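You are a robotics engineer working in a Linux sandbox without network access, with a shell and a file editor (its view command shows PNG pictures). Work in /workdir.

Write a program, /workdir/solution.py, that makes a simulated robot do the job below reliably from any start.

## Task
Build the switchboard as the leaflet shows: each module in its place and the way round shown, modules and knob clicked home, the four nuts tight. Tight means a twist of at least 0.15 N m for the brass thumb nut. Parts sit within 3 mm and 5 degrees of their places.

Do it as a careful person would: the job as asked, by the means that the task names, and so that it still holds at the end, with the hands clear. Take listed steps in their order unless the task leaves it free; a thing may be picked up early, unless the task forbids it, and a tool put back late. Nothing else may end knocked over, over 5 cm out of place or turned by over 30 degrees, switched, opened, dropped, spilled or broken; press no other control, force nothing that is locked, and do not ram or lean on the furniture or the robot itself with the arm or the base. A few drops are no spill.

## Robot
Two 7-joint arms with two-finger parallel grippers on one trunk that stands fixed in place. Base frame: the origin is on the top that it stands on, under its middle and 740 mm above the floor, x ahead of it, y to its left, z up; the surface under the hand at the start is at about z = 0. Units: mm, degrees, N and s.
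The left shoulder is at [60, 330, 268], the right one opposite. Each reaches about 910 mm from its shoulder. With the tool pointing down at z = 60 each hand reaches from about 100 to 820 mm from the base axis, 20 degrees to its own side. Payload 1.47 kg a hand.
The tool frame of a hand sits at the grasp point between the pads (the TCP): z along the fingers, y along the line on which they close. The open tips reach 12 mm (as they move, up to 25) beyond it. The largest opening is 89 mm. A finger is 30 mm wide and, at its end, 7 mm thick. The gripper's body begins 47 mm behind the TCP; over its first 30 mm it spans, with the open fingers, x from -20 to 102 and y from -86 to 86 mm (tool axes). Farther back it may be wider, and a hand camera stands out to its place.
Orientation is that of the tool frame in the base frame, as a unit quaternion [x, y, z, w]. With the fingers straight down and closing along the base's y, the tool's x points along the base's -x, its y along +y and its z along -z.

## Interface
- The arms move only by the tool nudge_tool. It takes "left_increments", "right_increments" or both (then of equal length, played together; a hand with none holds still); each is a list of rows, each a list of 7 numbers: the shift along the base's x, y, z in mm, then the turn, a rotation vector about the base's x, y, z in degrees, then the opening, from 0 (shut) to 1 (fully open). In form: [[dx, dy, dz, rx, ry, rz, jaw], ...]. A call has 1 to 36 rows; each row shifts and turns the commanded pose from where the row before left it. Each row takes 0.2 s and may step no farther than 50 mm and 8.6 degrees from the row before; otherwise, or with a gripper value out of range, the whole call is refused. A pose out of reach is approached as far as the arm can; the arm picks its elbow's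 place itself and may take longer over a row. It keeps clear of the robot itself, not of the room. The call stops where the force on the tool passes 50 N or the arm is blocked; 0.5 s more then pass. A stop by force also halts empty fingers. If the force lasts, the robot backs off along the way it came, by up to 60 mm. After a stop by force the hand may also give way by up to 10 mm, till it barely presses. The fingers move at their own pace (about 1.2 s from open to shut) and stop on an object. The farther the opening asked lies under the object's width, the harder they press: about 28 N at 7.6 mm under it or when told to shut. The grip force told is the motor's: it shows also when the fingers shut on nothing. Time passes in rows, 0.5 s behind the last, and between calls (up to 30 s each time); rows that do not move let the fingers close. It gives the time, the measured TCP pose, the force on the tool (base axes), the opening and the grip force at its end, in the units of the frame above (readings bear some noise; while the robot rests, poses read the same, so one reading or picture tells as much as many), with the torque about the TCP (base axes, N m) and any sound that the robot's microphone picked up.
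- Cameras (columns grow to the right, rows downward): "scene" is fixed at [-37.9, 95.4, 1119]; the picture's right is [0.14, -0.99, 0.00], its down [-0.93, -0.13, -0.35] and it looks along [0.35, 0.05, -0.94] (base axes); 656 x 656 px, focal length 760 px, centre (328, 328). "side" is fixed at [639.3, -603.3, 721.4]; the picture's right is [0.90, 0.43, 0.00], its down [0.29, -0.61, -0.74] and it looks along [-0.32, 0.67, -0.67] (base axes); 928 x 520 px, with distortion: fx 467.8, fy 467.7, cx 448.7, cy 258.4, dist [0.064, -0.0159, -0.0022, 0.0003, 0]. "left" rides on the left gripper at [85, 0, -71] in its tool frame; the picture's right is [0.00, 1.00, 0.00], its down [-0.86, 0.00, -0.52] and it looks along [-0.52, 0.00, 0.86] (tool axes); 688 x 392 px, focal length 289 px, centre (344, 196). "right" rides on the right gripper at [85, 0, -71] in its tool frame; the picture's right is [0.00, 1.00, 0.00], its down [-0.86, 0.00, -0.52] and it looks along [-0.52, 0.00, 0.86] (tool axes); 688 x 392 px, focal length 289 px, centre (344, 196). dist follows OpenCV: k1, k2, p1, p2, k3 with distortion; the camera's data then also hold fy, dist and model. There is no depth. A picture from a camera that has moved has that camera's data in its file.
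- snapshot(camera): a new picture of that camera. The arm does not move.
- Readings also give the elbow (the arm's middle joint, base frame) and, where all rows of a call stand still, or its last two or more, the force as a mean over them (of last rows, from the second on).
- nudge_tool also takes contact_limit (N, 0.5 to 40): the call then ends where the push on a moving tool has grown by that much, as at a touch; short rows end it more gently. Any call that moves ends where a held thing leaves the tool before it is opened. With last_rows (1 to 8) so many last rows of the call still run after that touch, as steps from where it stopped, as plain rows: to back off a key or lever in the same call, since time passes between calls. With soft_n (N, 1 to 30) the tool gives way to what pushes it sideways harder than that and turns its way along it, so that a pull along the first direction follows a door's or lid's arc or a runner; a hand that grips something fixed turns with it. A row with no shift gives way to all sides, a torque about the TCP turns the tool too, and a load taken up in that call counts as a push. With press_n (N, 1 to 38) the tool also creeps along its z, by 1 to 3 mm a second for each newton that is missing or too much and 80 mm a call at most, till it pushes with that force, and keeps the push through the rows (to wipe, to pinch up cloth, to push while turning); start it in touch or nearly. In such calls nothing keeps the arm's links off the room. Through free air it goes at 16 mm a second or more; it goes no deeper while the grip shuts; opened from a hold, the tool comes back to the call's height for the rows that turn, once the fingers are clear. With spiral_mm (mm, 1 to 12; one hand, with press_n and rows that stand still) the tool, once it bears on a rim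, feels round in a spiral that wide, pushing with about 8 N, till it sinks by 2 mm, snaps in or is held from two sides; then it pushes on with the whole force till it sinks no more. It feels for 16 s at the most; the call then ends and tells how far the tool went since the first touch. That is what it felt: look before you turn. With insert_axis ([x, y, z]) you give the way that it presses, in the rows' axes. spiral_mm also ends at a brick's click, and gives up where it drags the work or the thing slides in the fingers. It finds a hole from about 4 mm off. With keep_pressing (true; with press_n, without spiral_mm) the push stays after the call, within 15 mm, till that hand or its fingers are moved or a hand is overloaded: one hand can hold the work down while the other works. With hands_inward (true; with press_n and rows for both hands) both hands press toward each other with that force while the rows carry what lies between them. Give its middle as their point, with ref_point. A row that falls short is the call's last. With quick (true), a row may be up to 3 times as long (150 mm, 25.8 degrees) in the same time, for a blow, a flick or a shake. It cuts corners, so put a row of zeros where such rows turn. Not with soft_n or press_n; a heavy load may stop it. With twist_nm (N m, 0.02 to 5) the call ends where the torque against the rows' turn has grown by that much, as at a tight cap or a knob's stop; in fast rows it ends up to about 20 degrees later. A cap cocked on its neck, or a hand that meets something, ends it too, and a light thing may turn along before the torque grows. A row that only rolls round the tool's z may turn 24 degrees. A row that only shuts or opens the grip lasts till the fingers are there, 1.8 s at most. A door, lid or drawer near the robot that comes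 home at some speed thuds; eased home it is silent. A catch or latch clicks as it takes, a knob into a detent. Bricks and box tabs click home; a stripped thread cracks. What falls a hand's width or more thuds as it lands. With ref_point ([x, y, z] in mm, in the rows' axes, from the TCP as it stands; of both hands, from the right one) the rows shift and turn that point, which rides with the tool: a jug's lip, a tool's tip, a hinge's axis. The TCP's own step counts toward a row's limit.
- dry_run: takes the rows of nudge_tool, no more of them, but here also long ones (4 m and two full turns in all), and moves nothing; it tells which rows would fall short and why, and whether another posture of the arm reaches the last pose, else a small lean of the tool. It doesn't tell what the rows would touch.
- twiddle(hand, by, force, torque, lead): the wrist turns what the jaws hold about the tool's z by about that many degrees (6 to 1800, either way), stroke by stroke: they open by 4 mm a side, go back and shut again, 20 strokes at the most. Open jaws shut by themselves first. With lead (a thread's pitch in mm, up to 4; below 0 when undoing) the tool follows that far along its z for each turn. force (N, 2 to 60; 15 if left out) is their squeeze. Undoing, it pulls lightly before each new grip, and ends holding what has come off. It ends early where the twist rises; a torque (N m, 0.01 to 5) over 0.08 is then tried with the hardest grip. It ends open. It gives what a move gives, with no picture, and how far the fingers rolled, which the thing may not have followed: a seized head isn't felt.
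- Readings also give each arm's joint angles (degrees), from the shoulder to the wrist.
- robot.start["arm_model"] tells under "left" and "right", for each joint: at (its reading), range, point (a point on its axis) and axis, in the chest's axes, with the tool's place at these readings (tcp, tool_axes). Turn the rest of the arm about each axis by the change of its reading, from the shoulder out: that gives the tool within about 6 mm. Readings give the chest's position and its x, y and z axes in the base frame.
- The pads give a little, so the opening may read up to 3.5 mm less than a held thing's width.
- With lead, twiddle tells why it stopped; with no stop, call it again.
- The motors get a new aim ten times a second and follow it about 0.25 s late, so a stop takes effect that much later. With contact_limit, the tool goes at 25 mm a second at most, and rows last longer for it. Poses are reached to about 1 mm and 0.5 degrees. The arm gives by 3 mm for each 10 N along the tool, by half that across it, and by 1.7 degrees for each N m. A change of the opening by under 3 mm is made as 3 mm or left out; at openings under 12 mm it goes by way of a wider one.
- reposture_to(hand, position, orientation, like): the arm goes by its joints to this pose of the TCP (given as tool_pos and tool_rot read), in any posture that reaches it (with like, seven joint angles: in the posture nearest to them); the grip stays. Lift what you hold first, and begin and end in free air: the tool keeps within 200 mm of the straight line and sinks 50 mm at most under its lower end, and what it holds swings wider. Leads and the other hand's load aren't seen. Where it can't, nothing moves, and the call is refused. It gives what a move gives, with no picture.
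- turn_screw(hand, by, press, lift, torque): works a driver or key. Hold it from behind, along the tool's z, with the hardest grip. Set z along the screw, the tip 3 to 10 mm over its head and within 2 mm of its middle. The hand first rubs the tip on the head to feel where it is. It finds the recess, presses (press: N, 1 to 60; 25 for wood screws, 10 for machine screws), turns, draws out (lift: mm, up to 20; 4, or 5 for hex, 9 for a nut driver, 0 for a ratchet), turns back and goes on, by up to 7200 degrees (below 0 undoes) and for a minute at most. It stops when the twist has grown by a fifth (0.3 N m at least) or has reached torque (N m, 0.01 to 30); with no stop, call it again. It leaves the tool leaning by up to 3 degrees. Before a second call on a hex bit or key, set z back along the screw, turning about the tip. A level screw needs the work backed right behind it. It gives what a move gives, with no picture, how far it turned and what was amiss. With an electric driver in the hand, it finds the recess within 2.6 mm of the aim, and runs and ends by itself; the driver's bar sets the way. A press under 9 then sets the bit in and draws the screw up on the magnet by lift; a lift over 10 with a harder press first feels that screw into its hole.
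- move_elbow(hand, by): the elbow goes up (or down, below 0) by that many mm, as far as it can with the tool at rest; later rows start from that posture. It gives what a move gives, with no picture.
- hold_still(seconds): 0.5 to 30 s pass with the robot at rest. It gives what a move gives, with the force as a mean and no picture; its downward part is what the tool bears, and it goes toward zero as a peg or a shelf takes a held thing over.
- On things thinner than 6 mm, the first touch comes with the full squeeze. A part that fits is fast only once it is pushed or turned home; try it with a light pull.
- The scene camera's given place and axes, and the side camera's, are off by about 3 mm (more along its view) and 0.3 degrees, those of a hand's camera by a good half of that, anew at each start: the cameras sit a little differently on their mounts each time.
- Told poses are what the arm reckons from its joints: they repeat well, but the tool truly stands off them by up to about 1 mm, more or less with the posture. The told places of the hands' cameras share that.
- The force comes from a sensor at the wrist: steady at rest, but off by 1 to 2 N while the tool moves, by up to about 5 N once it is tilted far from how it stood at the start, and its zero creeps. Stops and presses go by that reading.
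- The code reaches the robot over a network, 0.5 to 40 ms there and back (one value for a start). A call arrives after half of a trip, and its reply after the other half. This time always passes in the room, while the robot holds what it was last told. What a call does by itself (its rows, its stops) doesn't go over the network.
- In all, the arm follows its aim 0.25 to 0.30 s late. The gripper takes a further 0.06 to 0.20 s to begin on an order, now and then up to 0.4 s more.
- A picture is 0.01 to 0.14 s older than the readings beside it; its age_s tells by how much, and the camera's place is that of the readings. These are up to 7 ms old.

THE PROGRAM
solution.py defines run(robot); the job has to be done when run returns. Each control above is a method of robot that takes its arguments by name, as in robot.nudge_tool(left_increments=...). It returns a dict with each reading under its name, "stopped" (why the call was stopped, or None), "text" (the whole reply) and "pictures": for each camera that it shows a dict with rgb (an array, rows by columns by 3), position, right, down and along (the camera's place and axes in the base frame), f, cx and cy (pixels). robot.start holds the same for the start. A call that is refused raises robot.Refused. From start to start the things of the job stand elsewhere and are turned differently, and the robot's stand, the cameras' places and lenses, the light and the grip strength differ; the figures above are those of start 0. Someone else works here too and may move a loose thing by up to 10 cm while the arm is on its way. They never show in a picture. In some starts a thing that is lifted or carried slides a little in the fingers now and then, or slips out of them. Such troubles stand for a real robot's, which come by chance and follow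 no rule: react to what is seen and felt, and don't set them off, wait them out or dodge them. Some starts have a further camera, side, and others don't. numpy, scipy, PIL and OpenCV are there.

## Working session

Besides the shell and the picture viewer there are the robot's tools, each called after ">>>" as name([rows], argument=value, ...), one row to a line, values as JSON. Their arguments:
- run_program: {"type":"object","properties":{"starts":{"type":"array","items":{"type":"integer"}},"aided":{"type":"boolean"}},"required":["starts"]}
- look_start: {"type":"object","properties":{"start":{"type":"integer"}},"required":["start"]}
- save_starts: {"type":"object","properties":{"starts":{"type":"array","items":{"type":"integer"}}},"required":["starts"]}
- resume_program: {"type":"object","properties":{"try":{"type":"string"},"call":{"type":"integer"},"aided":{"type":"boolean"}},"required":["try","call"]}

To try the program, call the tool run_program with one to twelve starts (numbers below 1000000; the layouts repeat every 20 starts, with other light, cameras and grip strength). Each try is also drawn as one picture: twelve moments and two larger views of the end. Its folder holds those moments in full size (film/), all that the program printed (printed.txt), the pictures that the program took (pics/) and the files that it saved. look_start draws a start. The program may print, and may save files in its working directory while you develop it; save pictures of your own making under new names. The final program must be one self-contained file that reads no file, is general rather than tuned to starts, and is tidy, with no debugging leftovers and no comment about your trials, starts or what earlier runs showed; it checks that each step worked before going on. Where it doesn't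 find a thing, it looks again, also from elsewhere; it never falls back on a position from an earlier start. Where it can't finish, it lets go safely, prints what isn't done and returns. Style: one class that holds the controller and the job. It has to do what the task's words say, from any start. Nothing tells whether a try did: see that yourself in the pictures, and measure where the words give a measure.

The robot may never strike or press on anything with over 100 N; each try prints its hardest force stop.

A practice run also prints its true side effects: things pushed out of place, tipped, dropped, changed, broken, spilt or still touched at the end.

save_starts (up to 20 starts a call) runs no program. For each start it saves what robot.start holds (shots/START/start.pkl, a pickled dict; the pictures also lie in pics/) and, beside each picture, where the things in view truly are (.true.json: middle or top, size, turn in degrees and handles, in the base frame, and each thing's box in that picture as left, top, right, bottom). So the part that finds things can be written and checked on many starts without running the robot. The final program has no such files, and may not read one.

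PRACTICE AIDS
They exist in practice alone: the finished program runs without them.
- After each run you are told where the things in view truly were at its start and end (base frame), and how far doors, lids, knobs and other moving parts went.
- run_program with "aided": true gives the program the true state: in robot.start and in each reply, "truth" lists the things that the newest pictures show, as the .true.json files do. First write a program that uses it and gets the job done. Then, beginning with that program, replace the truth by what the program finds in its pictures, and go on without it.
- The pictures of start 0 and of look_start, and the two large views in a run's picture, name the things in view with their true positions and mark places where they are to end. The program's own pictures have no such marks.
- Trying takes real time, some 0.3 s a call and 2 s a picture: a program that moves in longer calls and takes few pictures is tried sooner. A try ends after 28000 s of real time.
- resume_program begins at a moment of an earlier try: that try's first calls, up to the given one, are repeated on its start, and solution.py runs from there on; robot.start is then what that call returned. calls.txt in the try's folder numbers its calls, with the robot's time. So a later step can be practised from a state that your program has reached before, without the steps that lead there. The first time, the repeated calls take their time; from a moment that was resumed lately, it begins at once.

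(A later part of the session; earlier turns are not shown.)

```bash
cd /workdir; cat src/c_body.py src/e1_moves.py
```

```text
# ---------------------------------------------------------------- the robot's body and obstacles

def tip_reach(opening):
    """How far the fingertips stand beyond the TCP."""
    return float(np.interp(opening, (0, 12, 26, 34, 45, 55, 70, 89), (24.4, 24.9, 24.8, 24.3, 23.4, 22, 18.5, 12)))


def block(frame, size, rounding=0.0, pieces=()):
    """A box about the frame's origin, its upright edges rounded with this radius; it may hold convex pieces."""
    half = np.array(size, float) / 2
    return Record(frame=frame, back=inverse(frame), half=half, rounding=rounding, radius=norm(half), pieces=pieces)


def column(place, radius, bottom, top):
    return block(pose((*place[:2], (bottom + top) / 2)), (2 * radius, 2 * radius, top - bottom), radius)


def bounding_block(kind, frame):
    shape = shape_of(kind)
    size = np.ptp(shape.corners, axis=0)
    pieces = [] if kind in STOCK else [planes @ inverse(frame) for planes in shape.solids]
    return block(frame @ pose(shape.corners.min(0) + size / 2), size, size[0] / 2 if kind in ROUND else 0, pieces)


def footprint(board):
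    return block(board, (*PLATE, 200))


def rim(frame, height):
    """Points all round the outline of the box or of a plate, at a height above the table."""
    outline = oblong(*PLATE)
    points = np.vstack(np.linspace(outline, np.roll(outline, 1, 0), 12, endpoint=False))
    return ring(apply(frame, ring(points, 0))[:, :2], height)


def stand_blocks(plates):
    """For each of these poses of a plate, the two strips under it and the low tie at their one end or the other."""
    return [block(shifted(plate, UP * -STRIP_TOP) @ pose(np.multiply(place, side)), size) for plate in plates for side in (-1, 1)
            for place, size in (((80, 0, 0), (18, 166, 2 * STRIP_TOP)), ((0, 72, 0), (160, 20, 6)))]


def corners(solid):
    return apply(solid.frame, np.array(list(product((-1, 1), repeat=3))) * solid.half)


def surface_points(solid, spacing):
    axes = [np.linspace(-1, 1, int(np.ceil(2 * half / spacing)) + 1) for half in solid.half]
    cells = np.array(list(product(*axes)))
    return apply(solid.frame, cells[np.abs(cells).max(1) == 1] * solid.half)


def distance(solid, points):
    """How far each point is from a block; inside it, less than zero."""
    def beyond(first, second):
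        larger = np.maximum(first, second)
        return np.where(np.minimum(first, second) > 0, np.sqrt(first * first + second * second), larger)

    x, y, z = np.abs(solid.back[:3, :3] @ points.T + solid.back[:3, 3:]) - solid.half[:, None]
    gaps = beyond(beyond(x + solid.rounding, y + solid.rounding) - solid.rounding, z)
    if solid.pieces and (near := gaps < 18).any():
        finer = np.min([(planes[:, :3] @ points[near].T + planes[:, 3:]).max(0) for planes in solid.pieces], axis=0)
        gaps[near] = np.maximum(gaps[near], finer.clip(None, 18))
    return gaps


def clearance(points, solids, enough=20.0):
    """The least distance from the points to any of the solids, counted up to enough."""
    columns = points.T.copy()
    middles = np.array([solid.frame[:3, 3] for solid in solids]).reshape(-1, 3)
    apart = norm(middles - middles.clip(columns.min(1), columns.max(1)))
    return min([enough] + [distance(solid, points).min() for solid, gap in zip(solids, apart) if gap < solid.radius + enough])


@lru_cache(None)
def finger_blocks(opening):
    """Tips, pads and links of both fingers, in the tool frame."""
    tip = tip_reach(opening)
    knuckle = np.array([np.interp(opening, (0, 45, 55, 89), values) for values in ((52, 70, 74, 85), (-36, -48, -52, -64))])
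    root = np.array([opening / 2 + 13, tip - 44])
    along = knuckle - root
    blocks = []
    for side in (pose(), pose(yaw=180)):
        link = pose((0, *(root + knuckle) / 2), roll=heading(along)) @ pose((0, 0, -9))
        blocks += [block(side @ pose((0, opening / 2 + 3.5, tip - 5)), (30, 7, 10)),
                   block(side @ pose((0, opening / 2 + 6.5, tip - 30)), (30, 13, 42)),
                   block(side @ link, (26, norm(along), 18))]
    return blocks


@lru_cache(None)
def hand_points(opening):
    """Points all over the fingers, and over the gripper's body with its camera, in the tool frame."""
    fingers = finger_blocks(opening)
    body = [block(pose((3, 0, -66)), (46, 102, 42)), block(pose((0, 0, -120)), (70, 100, 66)),
            block(pose((0, 0, -215)), (92, 92, 124)), block(pose((-43, 0, -96)), (26, 40, 36)),
            block(pose((88, 0, -80), pitch=-CAMERA_LEAN), (28, 34, 28)),
            block(pose((54, 0, -103), pitch=-CAMERA_LEAN), (56, 14, 10))]
    return (np.vstack([surface_points(b, 6) for b in fingers if b.half[0] == 15]),
            np.vstack([surface_points(b, 14) for b in body + [b for b in fingers if b.half[0] != 15]]))


def arm_model(start, hand):
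    model = start["arm_model"][hand]
    chest = pose(start["chest position"])
    chest[:3, :3] = np.transpose(start["chest axes"])
    tool = pose(model["tcp"])
    tool[:3, :3] = Rotation.from_matrix(np.transpose(model["tool_axes"])).as_matrix()
    points, axes = apply(chest, model["point"]), unit(np.array(model["axis"]) @ chest[:3, :3].T)
    return Record(zero=np.array(model["at"]), limits=np.array(model["range"]), tool=chest @ tool,
                  points=points, axes=axes, sense=np.sign(axes[0, 2]), foot=points[0] * (1, 1, 0))


def forward(arm, joints):
    """The tool's pose at these joint angles, with a point on each joint's axis and the axes."""
    turns = Rotation.from_rotvec(arm.axes * np.radians(joints - arm.zero)[:, None]).as_matrix()
    frame, points, axes = np.eye(4), np.empty((7, 3)), np.empty((7, 3))
    for i in range(7):
        points[i], axes[i] = apply(frame, arm.points[i]), frame[:3, :3] @ arm.axes[i]
        frame[:3, :3] = frame[:3, :3] @ turns[i]
        frame[:3, 3] = points[i] - frame[:3, :3] @ arm.points[i]
    return frame @ arm.tool, points, axes


def posture(arm, tool):
    """Joint angles that give this pose with the elbow straight up, or None if it is out of reach."""
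    wrist = apply(tool, (0, 0, -247)) - arm.points[0]
    if norm(wrist) > 725:
        return None
    bearing = heading(wrist + [60, 0, 0])
    twist = wrap(tool_numbers(tool)[3] - bearing - 180)
    joints = np.array([arm.sense * bearing, 0, 0, 110, 0, 70, -arm.sense * twist])
    for _ in range(30):
        now, points, axes = forward(arm, joints)
        error = np.r_[difference(now, tool) * np.repeat([1 / 300, np.pi / 180], 3), -np.radians(joints[2])]
        if np.abs(error).max() < 1e-3:
            joints[6] = wrap(joints[6])
            return joints
        rates = np.vstack([np.cross(axes, now[:3, 3] - points).T / 300, axes.T, np.eye(7)[2]])
        step = np.degrees(np.linalg.solve(rates.T @ rates + 1e-4 * np.eye(7), rates.T @ error))
        joints += step * min(1, 25 / np.abs(step).max())
    return None


def strain(arm, joints):
    """How awkward a posture is: 0 if easy, about 1 near a joint's end, infinite out of reach."""
    if joints is None or joints[3] < 18 or (joints < arm.limits[:, 0] + 2).any() or (joints > arm.limits[:, 1] - 2).any():
        return np.inf
    excess = ((45 - joints[3]) / 30, (joints[3] - 160) / 20, (abs(joints[6]) - 150) / 40,
              (abs(joints[4]) - 50) / 70, (-joints[1] - 50) / 50)
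    return float(np.sum(np.clip(excess, 0, None)))


def joint_span(start, end):
    """How long a move between two postures is, in degrees; the wrist counts for less."""
    return norm(np.subtract(end, start) * [1, 1, 1, 1, 0.5, 0.5, 0.3])


def links(arm, joints):
    """The corners of a line that runs through the arm's links, from the shoulder to the flange."""
    _, points, axes = forward(arm, joints)
    bend = points[4] + 0.67 * axes[4] * ((points[3] - points[4]) @ axes[4])
    return np.array([points[1], points[3], bend, points[4], points[6]])


def link_blocks(line):
    blocks = []
    for start, end in zip(line, line[1:]):
        along = end - start
        frame = pose((start + end) / 2, heading(along), np.degrees(np.arccos(unit(along)[2])))
        blocks.append(block(frame, np.add((0, 0, norm(along)), 2 * LINK_RADIUS), LINK_RADIUS))
    return blocks


# ---------------------------------------------------------------- grasps

def bar_holds(kind):
    """Where the fingertips can take a plate or the board, each with the width there."""
    if kind == "grid":
        return [(pose((0, y, -3)), width) for y, width in ((0, 34.8), (-70.8, 28.3), (70.8, 28.3))]
    if kind == "cover":
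        return [(pose((x, y, 0.5)), width) for x in (-29, 29) for y, width in ((0, 27.6), (-72.6, 24.9), (72.6, 24.9))]
    if kind == 0:
        return [(pose(yaw=side) @ pose((x, y, 28), yaw), width) for side in (0, 180) for x, y, yaw, width
                in ((-55, 77.2, 0, 15.7), (0, 77.2, 0, 15.7), (55, 77.2, 0, 15.7), (111.1, 0, 90, 27.8))]
    if kind == 1:
        return [(shifted(tips, UP * BOX_TOP), width) for tips, width in bar_holds("grid")]
    return [(pose((*SLOTS[0][1:], COVER_TOP + 1.5)), 44.6)]


@lru_cache(None)
def grasps_of(kind):
    """The ways to hold a thing, as tool poses in its frame. Only those upright over its middle serve for fitting it."""
    if kind not in STOCK:
        return [Record(tool=tips @ tool_pose(UP * tip_reach(width), flip), width=width, opening=round(width) + 16,
                       cost=0, fits=not tips[1, 3]) for tips, width in bar_holds(kind) for flip in (0, 180)]
    # Each hold is the fingers' lean from the part's z, and the x and z of the middle of their tips.
    holds = {"knob": ((0, 0, 5), (60, -4.2, 14.5), (90, -4, 8), (120, -7, 1.5), (180, 0, 11)),
             "nut": ((0, 0, 11), (60, -1, 15.5), (71, -4, 15), (90, -7, 16), (120, -7, 7.5), (180, 0, 20))}.get(
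        kind, ((0, 0, 21), (60, -2.9, 19), (83, -4.5, 22.5), (41, 0, 17), (23, 4.2, 16.3), (106, -3.8, 26.2),
               (120, -4, 13.5), (180, 0, 25), (83, 3, 22.5)))
    grasps, height = [], shape_of(kind).corners[:, 2].max()

    def add(tips, flip, width, cost, fits=False):
        for aside in (0, -8, 8):
            grasps.append(Record(tool=tips @ tool_pose(UP * tip_reach(width), flip) @ pose((aside, 0, 0)), width=width,
                                 opening=round(width) + 13, cost=cost + abs(aside) / 8, fits=fits and not aside))

    for side in range(0, 360, 30 if kind in ROUND else 90):
        across = kind not in ROUND and side % 180 > 0
        width = {"knob": 25.6, "nut": 21.6}.get(kind, 22 if across and kind in NARROW else 44.6)
        for rank, (lean, x, z) in enumerate(holds):
            for flip in (0, 180) if lean % 180 else (0,):
                add(pose(yaw=side) @ pose((x, 0, z), pitch=lean), flip, width, 0.06 * rank + 0.2 * across, not (lean or across))
        for flip in (-90, 90):
            add(pose(yaw=side) @ pose((-2, 0, height / 2), pitch=90), flip, height, 1.5)
    return grasps


def is_workable(tool):
    """Whether the hand leans no farther than it can work."""
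    return abs(tool[2, 1]) < 0.55 and tool[2, 2] < -0.45 and tool[2, 0] > -0.68


def off_the_table(tool, width):
    """The pose raised as far as the fingertips need to stay off the table."""
    return shifted(tool, UP * max(0, 1.5 - apply(tool, hand_points(round(width))[0])[:, 2].min()))


# ---------------------------------------------------------------- the controller

class Switchboard:
    """Drives both arms, one at a time, and builds the switchboard.

    A step that goes wrong raises RuntimeError; the hand is then freed and the step is begun anew.
    """

    def __init__(self, robot):
        self.robot, self.readings = robot, robot.start
        self.arms = {hand: arm_model(robot.start, hand) for hand in HANDS}
        self.table = np.array([[np.inf] * 2, [-np.inf] * 2])
        for hand, arm in self.arms.items():
            self.hand, self.arm, picture = hand, arm, robot.start["pictures"][hand]
            arm.aim, arm.opening, arm.idle = self.tool(), FULL_OPENING, self.joints()
            arm.mount, arm.hue = np.eye(4), mat_colour(make_view(picture, np.eye(4)))
            self.measure_table(self.view(picture, []))
        self.board, self.leaflet, self.loose, self.stands = None, None, [], []
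        self.held, self.fallen, self.lost_at = None, None, np.array([400.0, 0, 0])
        self.tare, self.snapped, self.level_board = np.zeros(3), False, None
        self.doubts, self.failures, self.faults = 0, [], []

    # ------------------------------------------------------------ readings and plain moves

    def reading(self, name):
        return self.readings[f"{self.hand}_{name}"]

    def tool(self):
        frame = pose(self.reading("tool_pos"))
        frame[:3, :3] = Rotation.from_quat(self.reading("tool_rot")).as_matrix()
        return frame

    def joints(self):
        return np.array(self.reading("joint angles"))

    def force(self):
        return np.array(self.reading("contact_force")) - self.tare

    def command(self, control, **arguments):
        """Calls one of the robot's controls, and returns why it stopped early, if it did."""
        self.readings = getattr(self.robot, control)(**arguments)
        self.snapped |= "snap" in str(self.readings.get("heard"))
        stopped = self.readings["stopped"] or ""
        if stopped:
            self.arm.aim = self.tool()
        if self.held and ("left the tool" in stopped or self.reading("width") < self.held.grasp.width / 2):
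            kind, self.held, self.lost_at = self.held.kind, None, self.tool()[:3, 3]
            raise RuntimeError(f"the {kind} slipped out of the fingers")
        return stopped

    def rows(self, step, count, **options):
        row = [*(np.asarray(step) / count).tolist(), self.arm.opening / FULL_OPENING]
        return self.command("nudge_tool", **{f"{self.hand}_increments": [row] * count}, **options)

    def nudge(self, goal, stride=25, **options):
        """Moves the tool straight to a pose close by."""
        step, self.arm.aim = difference(self.arm.aim, goal), goal
        count = int(np.clip(np.ceil(max(norm(step[:3]) / stride, norm(step[3:]) / 7)), 1, 36))
        return self.rows(step, count, **options)

    def rise(self, by):
        return self.nudge(shifted(self.arm.aim, UP * by))

    def set_fingers(self, opening):
        self.arm.opening = opening
        self.rows(np.zeros(6), 1)

    def let_go(self, opening):
        """Takes the load off the hand and opens it."""
        self.nudge(self.tool())
        self.held = None
        self.set_fingers(opening)

    # ------------------------------------------------------------ keeping clear

    def robot_blocks(self, hand):
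        """The camera mast, and the other arm where it stands idle."""
        other = self.arms[HANDS[hand == HANDS[0]]]
        line, tool = links(other, other.idle), forward(other, other.idle)[0]
        return [block(pose((8, 0, 68)), (132, 112, 136), 45), column((-10, 10), 45, 0, 1100), column(other.foot, 75, 0, 190),
                column(other.foot, 125, 190, 400), *link_blocks(line), block(tool @ pose((25, 0, -75)), (160, 172, 190), 50)]

    def obstacles(self, hand, without=()):
        """The robot, the walls behind the table and at its left end, and everything on it."""
        far, left = self.table[1]
        solids = self.robot_blocks(hand) + [block(pose((far + 100, 0, 400)), (200, 3000, 1600)),
                                            block(pose((300, left + 100, 400)), (3000, 200, 1600))]
        if not self.board:
            return solids + [block(pose((400, 0, 0)), (800, 3000, 200))]
        solids.append(block(self.leaflet.frame @ pose(pitch=30) @ pose((60, 0, 155)), (124, 432, 316)))
        return solids + stand_blocks(self.stands) + [bounding_block(thing.kind, thing.frame) for thing in [self.board, *self.loose]
                                                     if not any(thing is other for other in without)]

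    def room(self, hand, joints, opening, obstacles, load=None):
        """By how much the fingers, the hand, the arm and a load are clearer than they have to be."""
        arm = self.arms[hand]
        tool, line = forward(arm, joints)[0], links(arm, joints)
        fingers, body = (apply(tool, points) for points in hand_points(round(opening)))
        along = np.vstack([np.linspace(start, end, 6) for start, end in zip(line, line[1:])])[3:]
        own = [column(arm.foot, 85, 0, 190), column(arm.foot, 110, 190, 340)]
        spare = [clearance(fingers, obstacles) - 2.5, clearance(body, obstacles + own) - 7, body[:, 2].min() - 10,
                 clearance(along, obstacles, LINK_RADIUS + 30) - LINK_RADIUS]
        if load is not None:
            spare.append(clearance(apply(tool, load), [*obstacles, column(arm.foot, 63, 0, 340)]) - 4)
        return min(spare)

    def effort(self, hand, tool, opening, obstacles):
        """How awkward or cramped it is to come down to this pose; infinite where it can't be done."""
        arm, cost = self.arms[hand], 0
        for height, wanted in ((0, 0), (HOVER, 10)):
            joints = posture(arm, shifted(tool, UP * height))
            if strain(arm, joints) == np.inf or (room := self.room(hand, joints, opening, obstacles)) < wanted:
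                return np.inf
            cost = max(cost, strain(arm, joints) + max(0, 10 - room) / 20)
        return cost + 0.7 * sum(hand == other and norm(difference(tool, known)) < 25 for other, known in self.failures)

    def stopovers(self, ends):
        """Postures to pass through between two: above either, or in the open with the wrist turned as in either."""
        tools = [shifted(tool, UP * (height - tool[2, 3])) for tool in (forward(self.arm, joints)[0] for joints in ends)
                 for height in (150, 220, 330) if height > tool[2, 3]]
        stops = [posture(self.arm, tool) for tool in tools]
        for out, bearing, height in product((260, 400, 530), range(-60, 61, 30), (170, 300)):
            middle = posture(self.arm, tool_pose(apply(pose(self.arm.foot, bearing), (out, 0, height)), 180 + bearing))
            stops += [np.r_[middle[:6], joints[6]] for joints in ends]
        return [joints for joints in stops if strain(self.arm, joints) < np.inf]

    def route(self, last, refused):
        """The shortest clear chain of postures that leads to the last; a leg is checked only when its turn comes."""
        obstacles, opening = self.obstacles(self.hand), self.held.grasp.width if self.held else self.arm.opening
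        load = surface_points(bounding_block(self.held.kind, self.held.grip), 15) if self.held else None

        def room(joints):
            return self.room(self.hand, joints, opening, obstacles, load) if forward(self.arm, joints)[0][2, 3] > 60 else -np.inf

        def is_clear(i, j):
            least = min(10, *(room(stops[end]) - 2 for end in (i, j)))
            between = np.linspace(stops[i], stops[j], int(joint_span(stops[i], stops[j]) / 2.5) + 2)
            return (not any(np.allclose((stops[i], stops[j]), leg, atol=2) for leg in refused)
                    and all(room(joints) >= least for joints in np.random.default_rng(0).permutation(between)))

        stops = [self.joints(), last]
        if is_clear(0, 1):
            return [last]
        stops += [joints for joints in self.stopovers(stops) if room(joints) > 12]
        lengths = joint_span(np.array(stops)[:, None], stops) + 25 * (1 - np.eye(len(stops)))
        queue, chains = [(0, 0, 0, 0)], {}
        while queue and 1 not in chains:
            _, gone, i, j = heappop(queue)
            if j not in chains and (not chains or is_clear(i, j)):
                chains[j] = [*chains.get(i, ()), stops[j]]
                for k, length in enumerate(gone + lengths[j]):
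                    heappush(queue, (length + 1.5 * lengths[k, 1], length, j, k))
        return chains.get(1, [])[1:]

    def swing(self, joints):
        """Goes by the joints to a posture; in halves where the robot won't make the whole move at once."""
        goal = forward(self.arm, joints)[0]
        try:
            stopped = self.command("reposture_to", hand=self.hand, position=goal[:3, 3].tolist(), like=joints.tolist(),
                                   orientation=Rotation.from_matrix(goal[:3, :3]).as_quat().tolist())
        except self.robot.Refused:
            if np.abs(joints - self.joints()).max() < 45:
                raise
            self.swing((self.joints() + joints) / 2)
            return self.swing(joints)
        if stopped:
            raise RuntimeError(f"the {self.hand} arm was stopped on its way")
        self.arm.aim = goal

    def travel(self, goal):
        """Takes the hand through free air to a pose, by the first way that is clear."""
        if norm(difference(self.arm.aim, goal)) < 20:
            self.nudge(goal)
            return
        last, refused = posture(self.arm, goal), []
        while strain(self.arm, last) < np.inf and len(refused) < 5 and (route := self.route(last, refused)):
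            try:
                for joints in route:
                    self.swing(joints)
                return
            except self.robot.Refused:
                refused.append((self.joints(), joints))
        raise RuntimeError(f"the {self.hand} hand found no clear way")

    def park(self):
        """Takes the hand up and out to its own side."""
        base, (right, left) = self.arm.foot, self.table[:, 1]
        aside = np.clip(base[1] + 200 * np.sign(base[1]), right, left - 160) - base[1]
        out = np.array([np.sqrt(250 ** 2 - aside ** 2), aside])
        self.travel(tool_pose((*(base[:2] + out), 450), 180 + heading(out)))
        self.arm.idle = self.joints()

    def use(self, hand):
        if hand != self.hand:
            self.park()
            self.hand, self.arm = hand, self.arms[hand]
```

```bash
cd /workdir; cat src/e2_looks.py
```

```text
    # ------------------------------------------------------------ looking

    def view(self, picture, solids):
        """A picture of the hand at work made ready for use, without its fingers and these solids."""
        view = make_view(picture, self.arm.mount)
        fingers = [apply(self.tool(), corners(finger)) for finger in finger_blocks(round(self.reading("width")))]
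        for points in fingers + [corners(solid) for solid in solids]:
            view.usable[silhouette(view, points, 3)] = 0
        weigh_colours(view, self.arm.hue)
        view.hand = self.hand
        return view

    def snapshot(self):
        picture = self.robot.snapshot(camera=self.hand)["pictures"][self.hand]
        return self.view(picture, [*self.robot_blocks(self.hand), column(self.arm.foot, 66, 0, 330)])

    def snapshot_from(self, tool):
        self.travel(tool)
        return self.snapshot()

    def measure_table(self, view):
        places = on_level(view, np.argwhere(view.mat)[::7, ::-1], 0)[:, :2]
        low, high = np.percentile(places, (0.05, 99.95), axis=0)
        self.table = np.array([np.minimum(self.table[0], low), np.maximum(self.table[1], high)])

    def close_off(self, view):
        """Leaves out of the search what lies beyond the table or behind the leaflet."""
        outline = oblong(self.table[1, 0], np.ptp(self.table[:, 1]), self.table[1, 0] / 2, self.table[:, 1].mean())
        view.open &= silhouette(view, ring(outline, 0), 0)
        view.open[covered(view, "leaflet", self.leaflet.frame, 12)] = 0

    def lookouts(self, height):
        """Poses from which the cameras see all of the table, each with its hand."""
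        right, left = self.table[:, 1]
        for hand, outer, inner in (("left", left - 220, 60), ("right", right + 220, -60)):
            inner += (left + right) / 2
            for x, y, lean in ((490, outer, 0), (430, outer, 19), (430, inner, 19), (490, inner, 0)):
                yield hand, camera_at((x, y, height), 180, lean)

    def survey(self, heights):
        """Finds everything on the table from the next of these heights, and how the cameras sit on their mounts."""
        views = []
        for hand, tool in self.lookouts(next(heights)):
            self.use(hand)
            self.arm.mount = np.eye(4)
            with suppress(RuntimeError):
                views.append(self.snapshot_from(tool))
        across = np.arange(self.table[0, 1] + 80, self.table[1, 1] - 80, 30)
        self.leaflet = find_large(views, "leaflet", list(product(range(450, 680, 25), across, [0])), [0])
        for view in views:
            self.close_off(view)
        found = [find_large(views, kind, list(product(range(100, 600, 30), across, [height])))
                 for kind, height in ((0, 0), ("grid", STRIP_TOP), ("cover", STRIP_TOP))]
        if any(thing.quality < 0.18 or thing.match < 0.4 for thing in found):
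            raise RuntimeError("the box and the plates weren't all seen")
        self.board, *self.loose = found
        self.stands = [plate.frame for plate in self.loose]
        for hand in reversed(HANDS):
            self.calibrate(hand)
        for view in views:
            view.camera = view.camera @ self.arms[view.hand].mount
            self.find_parts(view)
        return True

    def calibrate(self, hand):
        """Looks at a plate from three turns of the wrist alone, and fits the camera's mount to that."""
        self.use(hand)
        base, obstacles, options = self.arm.foot, self.obstacles(hand), []
        for plate, out in product(self.loose, (0, 50, 100)):
            place = plate.frame[:3, 3] + out * unit((plate.frame[:3, 3] - base) * [1, 1, 0]) + UP * 156
            tools = [tool_pose(place, heading(place - base) + 180 + turn) for turn in (-110, 0, 110)]
            cost = sum(self.effort(hand, tool, FULL_OPENING, obstacles) for tool in tools) + out / 300 + norm(place - base) / 300
            options.append((cost, plate, tools))
        for _, plate, tools in sorted(options, key=lambda option: option[0])[:3]:
            with suppress(RuntimeError):
                views = [self.snapshot_from(tool) for tool in tools]
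                frame, mount, quality = fit_mount(views, shape_of(plate.kind), self.refound(views, plate).frame)
                if quality > 0.45:
                    plate.frame, self.arm.mount = frame, mount
                    return

    def large_things(self):
        return [thing for thing in [self.board, *self.loose] if thing.kind not in STOCK]

    def forget(self, thing):
        self.loose, self.lost_at = [other for other in self.loose if other is not thing], centre(thing)

    def refound(self, views, thing):
        """A known thing fitted anew; a large one that isn't where it was is sought round about, level or tilted."""
        if thing is self.fallen:
            return judged(views, thing.kind, thing.frame, 3, 4)
        found = identified(views, thing)
        if thing.kind in ROUND or thing.kind in STOCK and found.quality < 0.55:
            other = recognise(views, centre(thing), STOCK if found.quality < 0.55 else [thing.kind])
            return other if other.score > 1.3 * found.score else found
        for freedom in (FLAT, ANYHOW) if thing.kind not in STOCK else ():
            if not is_sound(found):
                moved_to = find_large(views, thing.kind, upright(thing.frame)[:3, 3] + UP * STRIP_TOP * (thing.kind in PLATES)
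                                      + lattice(120, 30), freedom=freedom)
                found = moved_to if moved_to.shown > 0.5 and moved_to.quality > 0.35 else found
        return found

    def follow_up(self, view, thing):
        """Fits a small part anew if the view shows it well; forgets it if it is gone."""
        now = appraised([view], thing.kind, thing.frame, thing.quality)
        if now.shown > 0.6 and now.seen_from < 450 and (now.match < 0.4 or now.seen_from < max(230, 0.8 * thing.seen_from)):
            now = self.refound([view], thing)
            if is_sound(now):
                vars(thing).update(vars(now))
            elif now.match < 0.4:
                return self.forget(thing)
        view.open[covered(view, thing.kind, thing.frame, 5)] = 0

    def find_parts(self, view):
        """Brings the list of small parts up to date with what a view shows."""
        parts = sorted((thing for thing in self.loose if thing.kind in STOCK),
                       key=lambda thing: norm(centre(thing) - view.camera[:3, 3]))
        if any(thing is self.fallen for thing in parts):
            self.follow_up(view, self.fallen)
        for solid in stand_blocks(self.stands) + [bounding_block(thing.kind, thing.frame) for thing in self.large_things()]:
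            view.open[silhouette(view, corners(solid).clip((-np.inf, -np.inf, 0)), 4)] = 0
        for thing in parts:
            if thing is not self.fallen:
                self.follow_up(view, thing)
        tried = []
        while places := [place for place in blobs(view, 450) if all(norm(place - other) > 20 for other in tried)]:
            tried.append(places[0])
            thing = recognise([view], places[0])
            if is_sound(thing) and thing.shown > 0.7:
                self.loose = [other for other in self.loose if norm(centre(other) - centre(thing)) > 20] + [thing]
                view.open[covered(view, thing.kind, thing.frame, 5)] = 0

    def check_grip(self, view):
        """Measures how the held thing sits in the fingers, and takes it out of the view.

        Most likely it is as deep in them as it was taken; else it has slid down. A fan may be a quarter turn off.
        """
        held, tool, fits = self.held, self.tool(), []
        starts = [(x, z, (2.5, 2, 3) if z else (2, 0.4, 0.6)) for x in (-5, 0, 5) for z in (0, 4, 9)] + [(0, 4, (14, 14, 21))]
        for (x, z, slack), turn in product(starts, (0, 90) if held.kind == "fan" else (0,)):
            grip, quality = fit_in_hand(view, shape_of(held.kind), tool, shifted(held.grip @ pose(yaw=turn), (x, 0, z)), slack)
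            worth = quality + appraised([view], held.kind, tool @ grip, quality).match / 2
            across, _, along = grip[:3, 3] - held.grip[:3, 3]
            fits.append((worth + 0.15 * (not z) - turn / 1200 + 0.02 * min(0, along) - 0.025 * abs(across), worth, grip))
        _, worth, grip = max(fits, key=lambda fit: fit[0])
        if worth < 0.45:
            raise RuntimeError(f"the {held.kind} doesn't sit in the fingers as it should")
        held.grip = grip

    def look(self, measure=True):
        """Takes a picture and brings all that it shows up to date; what it bore out gets a new seen_from."""
        view = self.snapshot()
        if self.held:
            if measure:
                self.check_grip(view)
            hidden = covered(view, self.held.kind, self.tool() @ self.held.grip, 3)
            view.usable[hidden] = view.open[hidden] = 0
        self.close_off(view)
        for thing in self.large_things():
            now = appraised([view], thing.kind, thing.frame, thing.quality)
            if now.pixels > 12000 and (now.seen_from < min(330, 0.85 * thing.seen_from) or now.shown > 0.5 and now.match < 0.3):
                found = self.refound([view], thing)
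                if is_sound(found):
                    found.frame = nearest_like(thing.kind, found.frame, thing.frame)
                vars(thing).update(vars(found) if is_sound(found) else {"match": now.match})
        self.find_parts(Record(**{**vars(view), "open": view.open.copy()}))
        return view

    def confirms(self, thing, measure=True):
        """Looks, and says whether that showed the thing."""
        thing.seen_from = np.inf
        self.look(measure)
        return thing.seen_from < np.inf

    def follow_board(self):
        """Makes sure, with a part lowered to it, that the board hasn't been moved away meanwhile."""
        before = Record(**vars(self.board))
        if not self.confirms(self.board, False) and self.board.match > 0.12:
            self.board.seen_from = before.seen_from
        if self.board.seen_from == np.inf or norm(difference(before.frame, self.board.frame)) > 12:
            raise RuntimeError("the board has been moved")

    def look_round(self, place, height):
        """Two views down on a place from different sides, by the hand that gets them more easily."""
        options = []
        for hand in HANDS:
            obstacles = self.obstacles(hand)
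            tools = {yaw: camera_at(apply(pose((*place[:2], height), yaw), (60, 0, 0)), yaw) for yaw in range(0, 360, 45)}
            costs = {yaw: self.effort(hand, tool, self.arms[hand].opening, obstacles) for yaw, tool in tools.items()}
            options += [(costs[a] + costs[b] + 0.3 * (hand != self.hand) - abs(wrap(a - b)) / 900, hand, tools[a], tools[b])
                        for a, b in product(tools, tools) if abs(wrap(a - b)) >= 90]
        _, hand, *tools = min(options, key=lambda option: option[0])
        self.use(hand)
        for tool in tools:
            self.travel(tool)
            yield self.look()

    def parts(self, kind):
        return [thing for thing in self.loose if thing.kind == kind]

    def is_missing(self, kind):
        return len(self.parts(kind)) < sum(other == kind for other, *_ in STEPS[self.board.kind:])

    def inspect(self, kind, place):
        """Looks round a place for a missing part; if it isn't flat on the table, then lying anyhow, far and near."""
        for height, reach in ((280, 150), (220, 20)):
            views = []
            for view in self.look_round(place, height):
                if not self.is_missing(kind):
                    return
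                views.append(view)
            for view, thing in product(views, self.loose):
                if thing.kind in STOCK:
                    view.open[covered(view, thing.kind, thing.frame, 1)] = 0
            places = place * (1, 1, 0) + lattice(reach, 10 if kind in STOCK else 20)
            for thing in self.large_things():
                beneath = distance(bounding_block(thing.kind, thing.frame), places + UP * 17) < 0
                places[beneath, 2] = 50 if thing is self.board else 19
            found = find_askew(views, kind, places, self.large_things())
            if not found:
                return
            place = centre(found)
        self.fallen = found
        self.loose.append(found)

    def dropped_in(self, kind, seat):
        """The pose on the board of a part that was lost over its place and sits in it, if one does."""
        goal = self.board.frame @ seat
        if not self.is_missing(kind) or norm((self.lost_at - goal[:3, 3])[:2]) > 45:
            return None
        views, engaged = list(self.look_round(goal[:3, 3], 220)), INSERTION[kind][1]
        goals = [self.board.frame @ seat @ pose(yaw=turn) for turn in ((0, 180) if kind == "grid" else (0,))]
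        found = best_of(judged(views, kind, shifted(goal, UP * engaged * share), 1.5, 2, ANYHOW)
                        for goal, share in product(goals, (0.1, 0.4, 0.7)))
        for goal in goals if is_sound(found) and found.match > 0.4 else ():
            offset = difference(goal, nearest_like(kind, found.frame, goal))
            if norm(offset[:2]) < 3 and -3 < offset[2] < engaged and norm(offset[3:5]) < 10 and abs(offset[5]) < 16:
                return inverse(self.board.frame) @ goal
        return None

    def find_board(self):
        """Looks round the board's last place, and farther and farther from it, until it is seen."""
        for offset in sorted(lattice(100, 100), key=norm):
            with suppress(RuntimeError, self.robot.Refused):
                if any(self.board.seen_from < np.inf for _ in self.look_round(self.board.frame[:3, 3] + offset, 290)):
                    return
        raise RuntimeError("the board wasn't found")

    def seek(self, kind):
        """The loose parts of a kind. While one is missing the table is searched, outward from where it was lost."""
        right, left = self.table[:, 1]
        stations = [self.lost_at, *map(np.array, product((200, 400, 600), np.linspace(right + 150, left - 150, 5), [0]))]
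        for place in sorted(stations, key=lambda place: norm(place - stations[0])):
            if self.is_missing(kind):
                for thing in self.loose:
                    thing.seen_from = np.inf
                with suppress(RuntimeError, self.robot.Refused):
                    self.inspect(kind, place)
        if not self.parts(kind):
            raise RuntimeError(f"no {kind} was found")
        return self.parts(kind)
```

```bash
cd /workdir; sed -n 1,230p src/e3_job.py
```

```text
    # ------------------------------------------------------------ planning

    def resting_places(self, part, reserved):
        """For each way that a part can rest, the poses in which it can be set down, each with its extra cost."""
        obstacles = self.obstacles(self.hand, [part]) + [footprint(frame) for frame in reserved]
        if part.kind in PLATES:
            frames = [nearest_like("cover", stand, part.frame) @ pose(shift * (0.6, 1, 0)) for stand in self.stands
                      for shift in lattice(50, 25) if norm(stand[:3, 3] - part.frame[:3, 3]) < 100]
            return [(pose(), [(frame, 0) for frame in frames if clearance(rim(frame, 30), obstacles) > 10])]
        spots = np.array(list(product(range(180, 660, 20), np.arange(*self.table[:, 1], 20)[4:-3], [0])))
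        spots = np.vstack([centre(part) * (1, 1, 0), spots])
        room = np.min([distance(solid, spots + UP * 12) for solid in obstacles], axis=0)
        detour = norm(spots - centre(part)) + norm(spots - centre(self.board))
        costs, chosen = (detour - detour.min()) / 1200 + (80 - room).clip(0) / 150, []
        for i in np.argsort(costs):
            if room[i] > ELBOW_ROOM and len(chosen) < 24 and all(norm(spots[i] - spots[j]) > 55 for j in chosen):
                chosen.append(i)
        return [(rest, [option for frames in placed(rest, spots[chosen], range(0, 360, 30)) for option in zip(frames, costs[chosen])])
                for rest in rests_of(part.kind) if chosen]

    def grasp_effort(self, step, kind, obstacles):
        """How hard it is to have the hand at a step's place, with the part held as the step has it."""
        tool = step.frame @ step.grasp.tool
        raised = off_the_table(tool, step.grasp.width)
        slack = 5 if kind in PLATES else 12 if step.stage == "put" and step.frame[2, 2] < 0.9 else 0.5
        if raised[2, 3] - tool[2, 3] > slack:
            return np.inf
        effort = self.effort(step.hand, raised, step.grasp.opening, obstacles) + abs(tool[2, 1])
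        if kind == "nut" and step.stage == "fit" and effort < np.inf:
            effort += 150 / (self.free_roll(step.hand, tool, obstacles) + 1e-9) - 1
        return effort

    def steps_after(self, step, kind, goals, places):
        """The steps that can follow one, each with its extra cost and the least number of moves still left."""
        if step.stage == "put":
            for hand, grasp in product(HANDS, grasps_of(kind)):
                if is_workable(step.frame @ grasp.tool):
                    left = 1 if grasp.fits else 2 + int(grasp.tool[2, 2] > -0.45) + int(grasp.tool[2, 2] > 0.9)
                    yield Record(stage="pick", hand=hand, grasp=grasp, frame=step.frame), grasp.cost + 0.1 * (hand != step.hand), left
            return
        for goal in goals if step.grasp.fits else ():
            yield Record(stage="fit", hand=step.hand, grasp=step.grasp, frame=goal), 1, 0
        for rest, options in places:
            extra, left = 1 + 0.2 * (not is_usual(kind, rest)), 1 + int(rest[2, 2] < 0.9) + int(rest[2, 2] < -0.5)
            for frame, detour in options if is_workable(rest @ step.grasp.tool) else ():
                yield Record(stage="put", hand=step.hand, grasp=step.grasp, frame=frame), extra + detour, left

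    def plan(self, part, seat, reserved=()):
        """The first of the easiest moves that take a part to its seat, or None.

        The search goes best first over picks and puts, and works out a step's effort only when its turn comes.
        With reserved, the poses that the board is to go through, the first move puts the part out of their way.
        """
        turns = (0, 180) if part.kind == "grid" else like_turns(part.kind)
        goals = [[self.board.frame, *reserved][-1] @ seat @ pose(yaw=turn) for turn in turns]
        obstacles = {(hand, last): self.obstacles(hand, [part, self.board] if last else [part])
                     for hand, last in product(HANDS, (False, True))}
        places, order, reached, known = self.resting_places(part, reserved), count(), set(), {}

        def effort(step):
            key = step.stage, step.hand, step.grasp.opening, ((step.frame @ step.grasp.tool).round(2) + 0).tobytes()
            if key not in known:
                known[key] = self.grasp_effort(step, part.kind, obstacles[step.hand, step.stage == "fit"])
            return known[key]

        easiest = min(effort(Record(stage="fit", hand=hand, grasp=grasp, frame=goal))
                      for hand, grasp, goal in product(HANDS, grasps_of(part.kind), goals) if grasp.fits)
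        queue = [(0, -1, Record(stage="put", hand=self.hand, frame=part.frame, cost=0, weighed=True, first=None))]
        while queue and easiest < np.inf and len(known) < 8000:
            rank, _, step = heappop(queue)
            state = (step.hand, id(step.grasp), not step.first) if step.stage == "pick" else (step.stage, step.frame.tobytes(), not reached)
            if state in reached:
                continue
            if not step.weighed:
                step.cost, step.weighed = step.cost + effort(step), True
                if step.cost < np.inf:
                    heappush(queue, (rank + effort(step) - 0.2, next(order), step))
                continue
            if step.stage == "fit":
                return Record(part=part, whole_cost=step.cost, **vars(step.first or step))
            for new, extra, left in self.steps_after(step, part.kind, goals if step.first or not reserved else [], places):
                new.cost, new.weighed = step.cost + extra, False
                new.first = step.first or (step if reached and step.stage == "put" else None)
                heappush(queue, (new.cost + (1.3 * left + easiest if left else 0) + 0.2, next(order), new))
            reached.add(state)
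        return None

    def free_roll(self, hand, tool, obstacles):
        """How far the hand can roll clockwise from this pose, up to one stroke."""
        arm, joints = self.arms[hand], posture(self.arms[hand], tool)
        for angle in range(15, 151, 15):
            rolled = joints + np.eye(7)[6] * arm.sense * angle
            if strain(arm, rolled) == np.inf or self.room(hand, rolled, 35, obstacles) < 0:
                return angle - 15
        return 150

    def next_move(self, kind, seat):
        """The move to make with a part of this kind, if any: a fallen one comes first, then the easiest to fit."""
        parts, moves, goal = self.seek(kind), [], (self.board.frame @ seat)[:3, 3]
        parts.sort(key=lambda part: (part is not self.fallen, part.frame[2, 2] < 0.9, norm(centre(part) - goal)))
        for part in parts:
            if move := self.plan(part, seat):
                if part is self.fallen or move.whole_cost < (1.8 if part.frame[2, 2] > 0.9 else 2.8):
                    return move
                moves.append(move)
        return min(moves, key=lambda move: move.whole_cost, default=None)

    def pinches(self, part):
        """Ways to get a part between the fingers from all sides, whether or not its faces suit them; easiest first."""
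        points, options = apply(part.frame, shape_of(part.kind).corners) - centre(part), []
        for hand in HANDS:
            obstacles = self.obstacles(hand, [part])
            for yaw, lean, aside in product(range(0, 360, 15), (0, -15, -30, 30), (0, -12, 12)):
                tips = tool_pose(centre(part) - UP * 4, yaw, lean)
                across = points @ tips[:3, 1]
                opening = round(np.ptp(across)) + 8
                tool = off_the_table(tips @ pose((aside, across.min() + np.ptp(across) / 2, -tip_reach(opening))), opening)
                cost = self.effort(hand, tool, opening, obstacles) + abs(aside) / 20 + abs(lean) / 40 + opening / 100
                options.append(Record(hand=hand, tool=tool, opening=opening, cost=cost))
        return sorted((pinch for pinch in options if pinch.cost < np.inf), key=lambda pinch: pinch.cost)

    def way_out(self, part):
        """A pinch, and the level shift with it that takes a hemmed-in part farthest into the open."""
        points, feet = apply(part.frame, shape_of(part.kind).corners), np.array([arm.foot for arm in self.arms.values()])
        for pinch in self.pinches(part)[:12] if part.kind in STOCK else ():
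            obstacles = self.obstacles(pinch.hand, [part])
            for shift in sorted(lattice(105, 35), key=lambda shift: norm(shift) / 20 - min(
                    clearance(points + shift, obstacles, 50), norm(centre(part) + shift - feet).min() - 200)):
                if norm(shift) and self.effort(pinch.hand, shifted(pinch.tool, shift), pinch.opening, obstacles) < np.inf:
                    return pinch, shift
        raise RuntimeError(f"there is no way to take the {part.kind} to its place")

    # ------------------------------------------------------------ getting the board into reach

    def spare_reach(self, board):
        """By how much the places still to be filled are farther from the arms' feet and the mast than is needed."""
        places = apply(board, [(x, y, 0) for _, x, y, _ in STEPS[self.board.kind:]])
        return (norm(places[:, None] - [*(arm.foot for arm in self.arms.values()), (0, 0, 0)]) - (225, 225, 175)).min()

    def in_the_way(self, course):
        """The small parts that the board would crowd in going through these poses."""
        parts = [thing for thing in self.loose if thing.kind in STOCK]
        before, *after = (distance(footprint(frame), np.reshape([centre(part) for part in parts], (-1, 3)))
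                          for frame in (self.board.frame, *course))
        return [part for part, crowded in zip(parts, np.min(after, 0) < np.minimum(before, ELBOW_ROOM) - 3) if crowded]

    def board_course(self):
        """The poses through which to slide the board into reach, with the least way and the least to clear.

        A board that has been put down on top of something goes back to where it last stood level.
        """
        if self.board.frame[2, 2] < np.cos(np.radians(2)):
            back = difference(upright(self.board.frame), self.level_board)
            return [*stepped(self.board.frame[None], np.outer((1 / 3, 2 / 3, 1), back), np.zeros(3))[0], self.level_board]
        self.board.frame = self.level_board = upright(self.board.frame)
        if self.spare_reach(self.board.frame) > -10:
            return None
        fixed = self.obstacles(self.hand, [self.board, *(thing for thing in self.loose if thing.kind in STOCK)])
        steps = np.array([[*shift, 0, 0, turn] for shift in lattice(160, 8) for turn in range(-45, 46, 9)])
        costs = np.maximum(norm(steps[:, :3]) / 50, np.abs(steps[:, 5]) / 30) + norm(steps) / 200
        courses = np.stack([stepped(self.board.frame[None], steps * share, np.zeros(3))[0] for share in (1 / 3, 2 / 3, 1)], 1)
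        best, least = None, np.inf
        for cost, course in ((costs[i], courses[i]) for i in np.argsort(costs)):
            if cost < least and self.spare_reach(course[-1]) > 0:
                cost += sum(1 if part.frame[2, 2] > 0.9 else 0.3 for part in self.in_the_way(course))
                if cost < least and min(clearance(rim(frame, 15), fixed) for frame in course) > 8:
                    best, least = list(course), cost
        return best

    def slide_board(self, course):
        """Sets one part out of the board's way or, if there is none, slides the board along its course."""
        for part in self.in_the_way(course):
            if move := self.plan(part, next(pose(place) for kind, *place in STEPS if kind == part.kind), course):
                self.pick(move)
                return self.set_down(move.frame)
        if self.in_the_way(course):
            raise RuntimeError("there is no way to make room for the board")
        options = []
        for hand, grasp in product(HANDS, grasps_of(self.board.kind)):
            tools, obstacles = [frame @ grasp.tool for frame in (self.board.frame, *course)], self.obstacles(hand, [self.board])
            cost = max(self.effort(hand, tool, grasp.opening, obstacles) for tool in tools) + grasp.cost + 0.1 * (hand != self.hand)
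            if cost < np.inf and np.ptp([posture(self.arms[hand], tool)[6] for tool in tools]) < 120:
                options.append(Record(part=self.board, hand=hand, grasp=grasp, cost=cost))
        if not options:
            raise RuntimeError("there is no way to slide the board")
        self.slide(min(options, key=lambda option: option.cost), course)

    # ------------------------------------------------------------ taking, carrying and setting down

    def take_hold(self, move):
        """Looks at a thing from above and grips it, if it still lies as the move has it; returns its pose in the hand."""
        part, grasp, kind, planned = move.part, move.grasp, move.part.kind, move.part.frame
        name = "board" if part is self.board else kind
        self.use(move.hand)
        self.failures.append((self.hand, planned @ grasp.tool))
        if self.arm.opening != grasp.opening:
            self.set_fingers(grasp.opening)
        self.travel(shifted(planned @ grasp.tool, UP * HOVER))
        if not self.confirms(part):
            self.forget(part)
            raise RuntimeError(f"the {name} wasn't seen where it lay")
        frame = nearest_like(kind, part.frame, planned)
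        if part.kind != kind or norm(difference(planned, frame)) > 10:
            self.failures.pop()
            raise RuntimeError(f"the {name} lies otherwise than it seemed")
        tool = off_the_table(frame @ grasp.tool, grasp.width)
        joints = posture(self.arm, tool)
        if joints is None or self.room(self.hand, joints, grasp.opening, self.obstacles(self.hand, [part])) < -1.5:
            raise RuntimeError(f"there is no room to take the {name}")
        self.nudge(shifted(tool, UP * 40))
        if self.nudge(tool, stride=5, contact_limit=6):
            raise RuntimeError(f"the fingers met something at the {name}")
        self.set_fingers(0)
        if abs(self.reading("width") - grasp.width) > 2.5:
            self.set_fingers(grasp.opening)
            raise RuntimeError(f"the fingers didn't close on the {name}")
        self.failures.pop()
        return inverse(tool) @ frame

    def pick(self, move):
        grip = self.take_hold(move)
        self.held = Record(kind=move.part.kind, grasp=move.grasp, grip=grip, origin=self.arm.aim @ grip)
        self.forget(move.part)
        self.rise(HOVER)

    def slide(self, move, course):
        """Grips the board or a plate, and draws it through these poses without lifting it."""
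        grip = self.take_hold(move)
        for frame in course:
```

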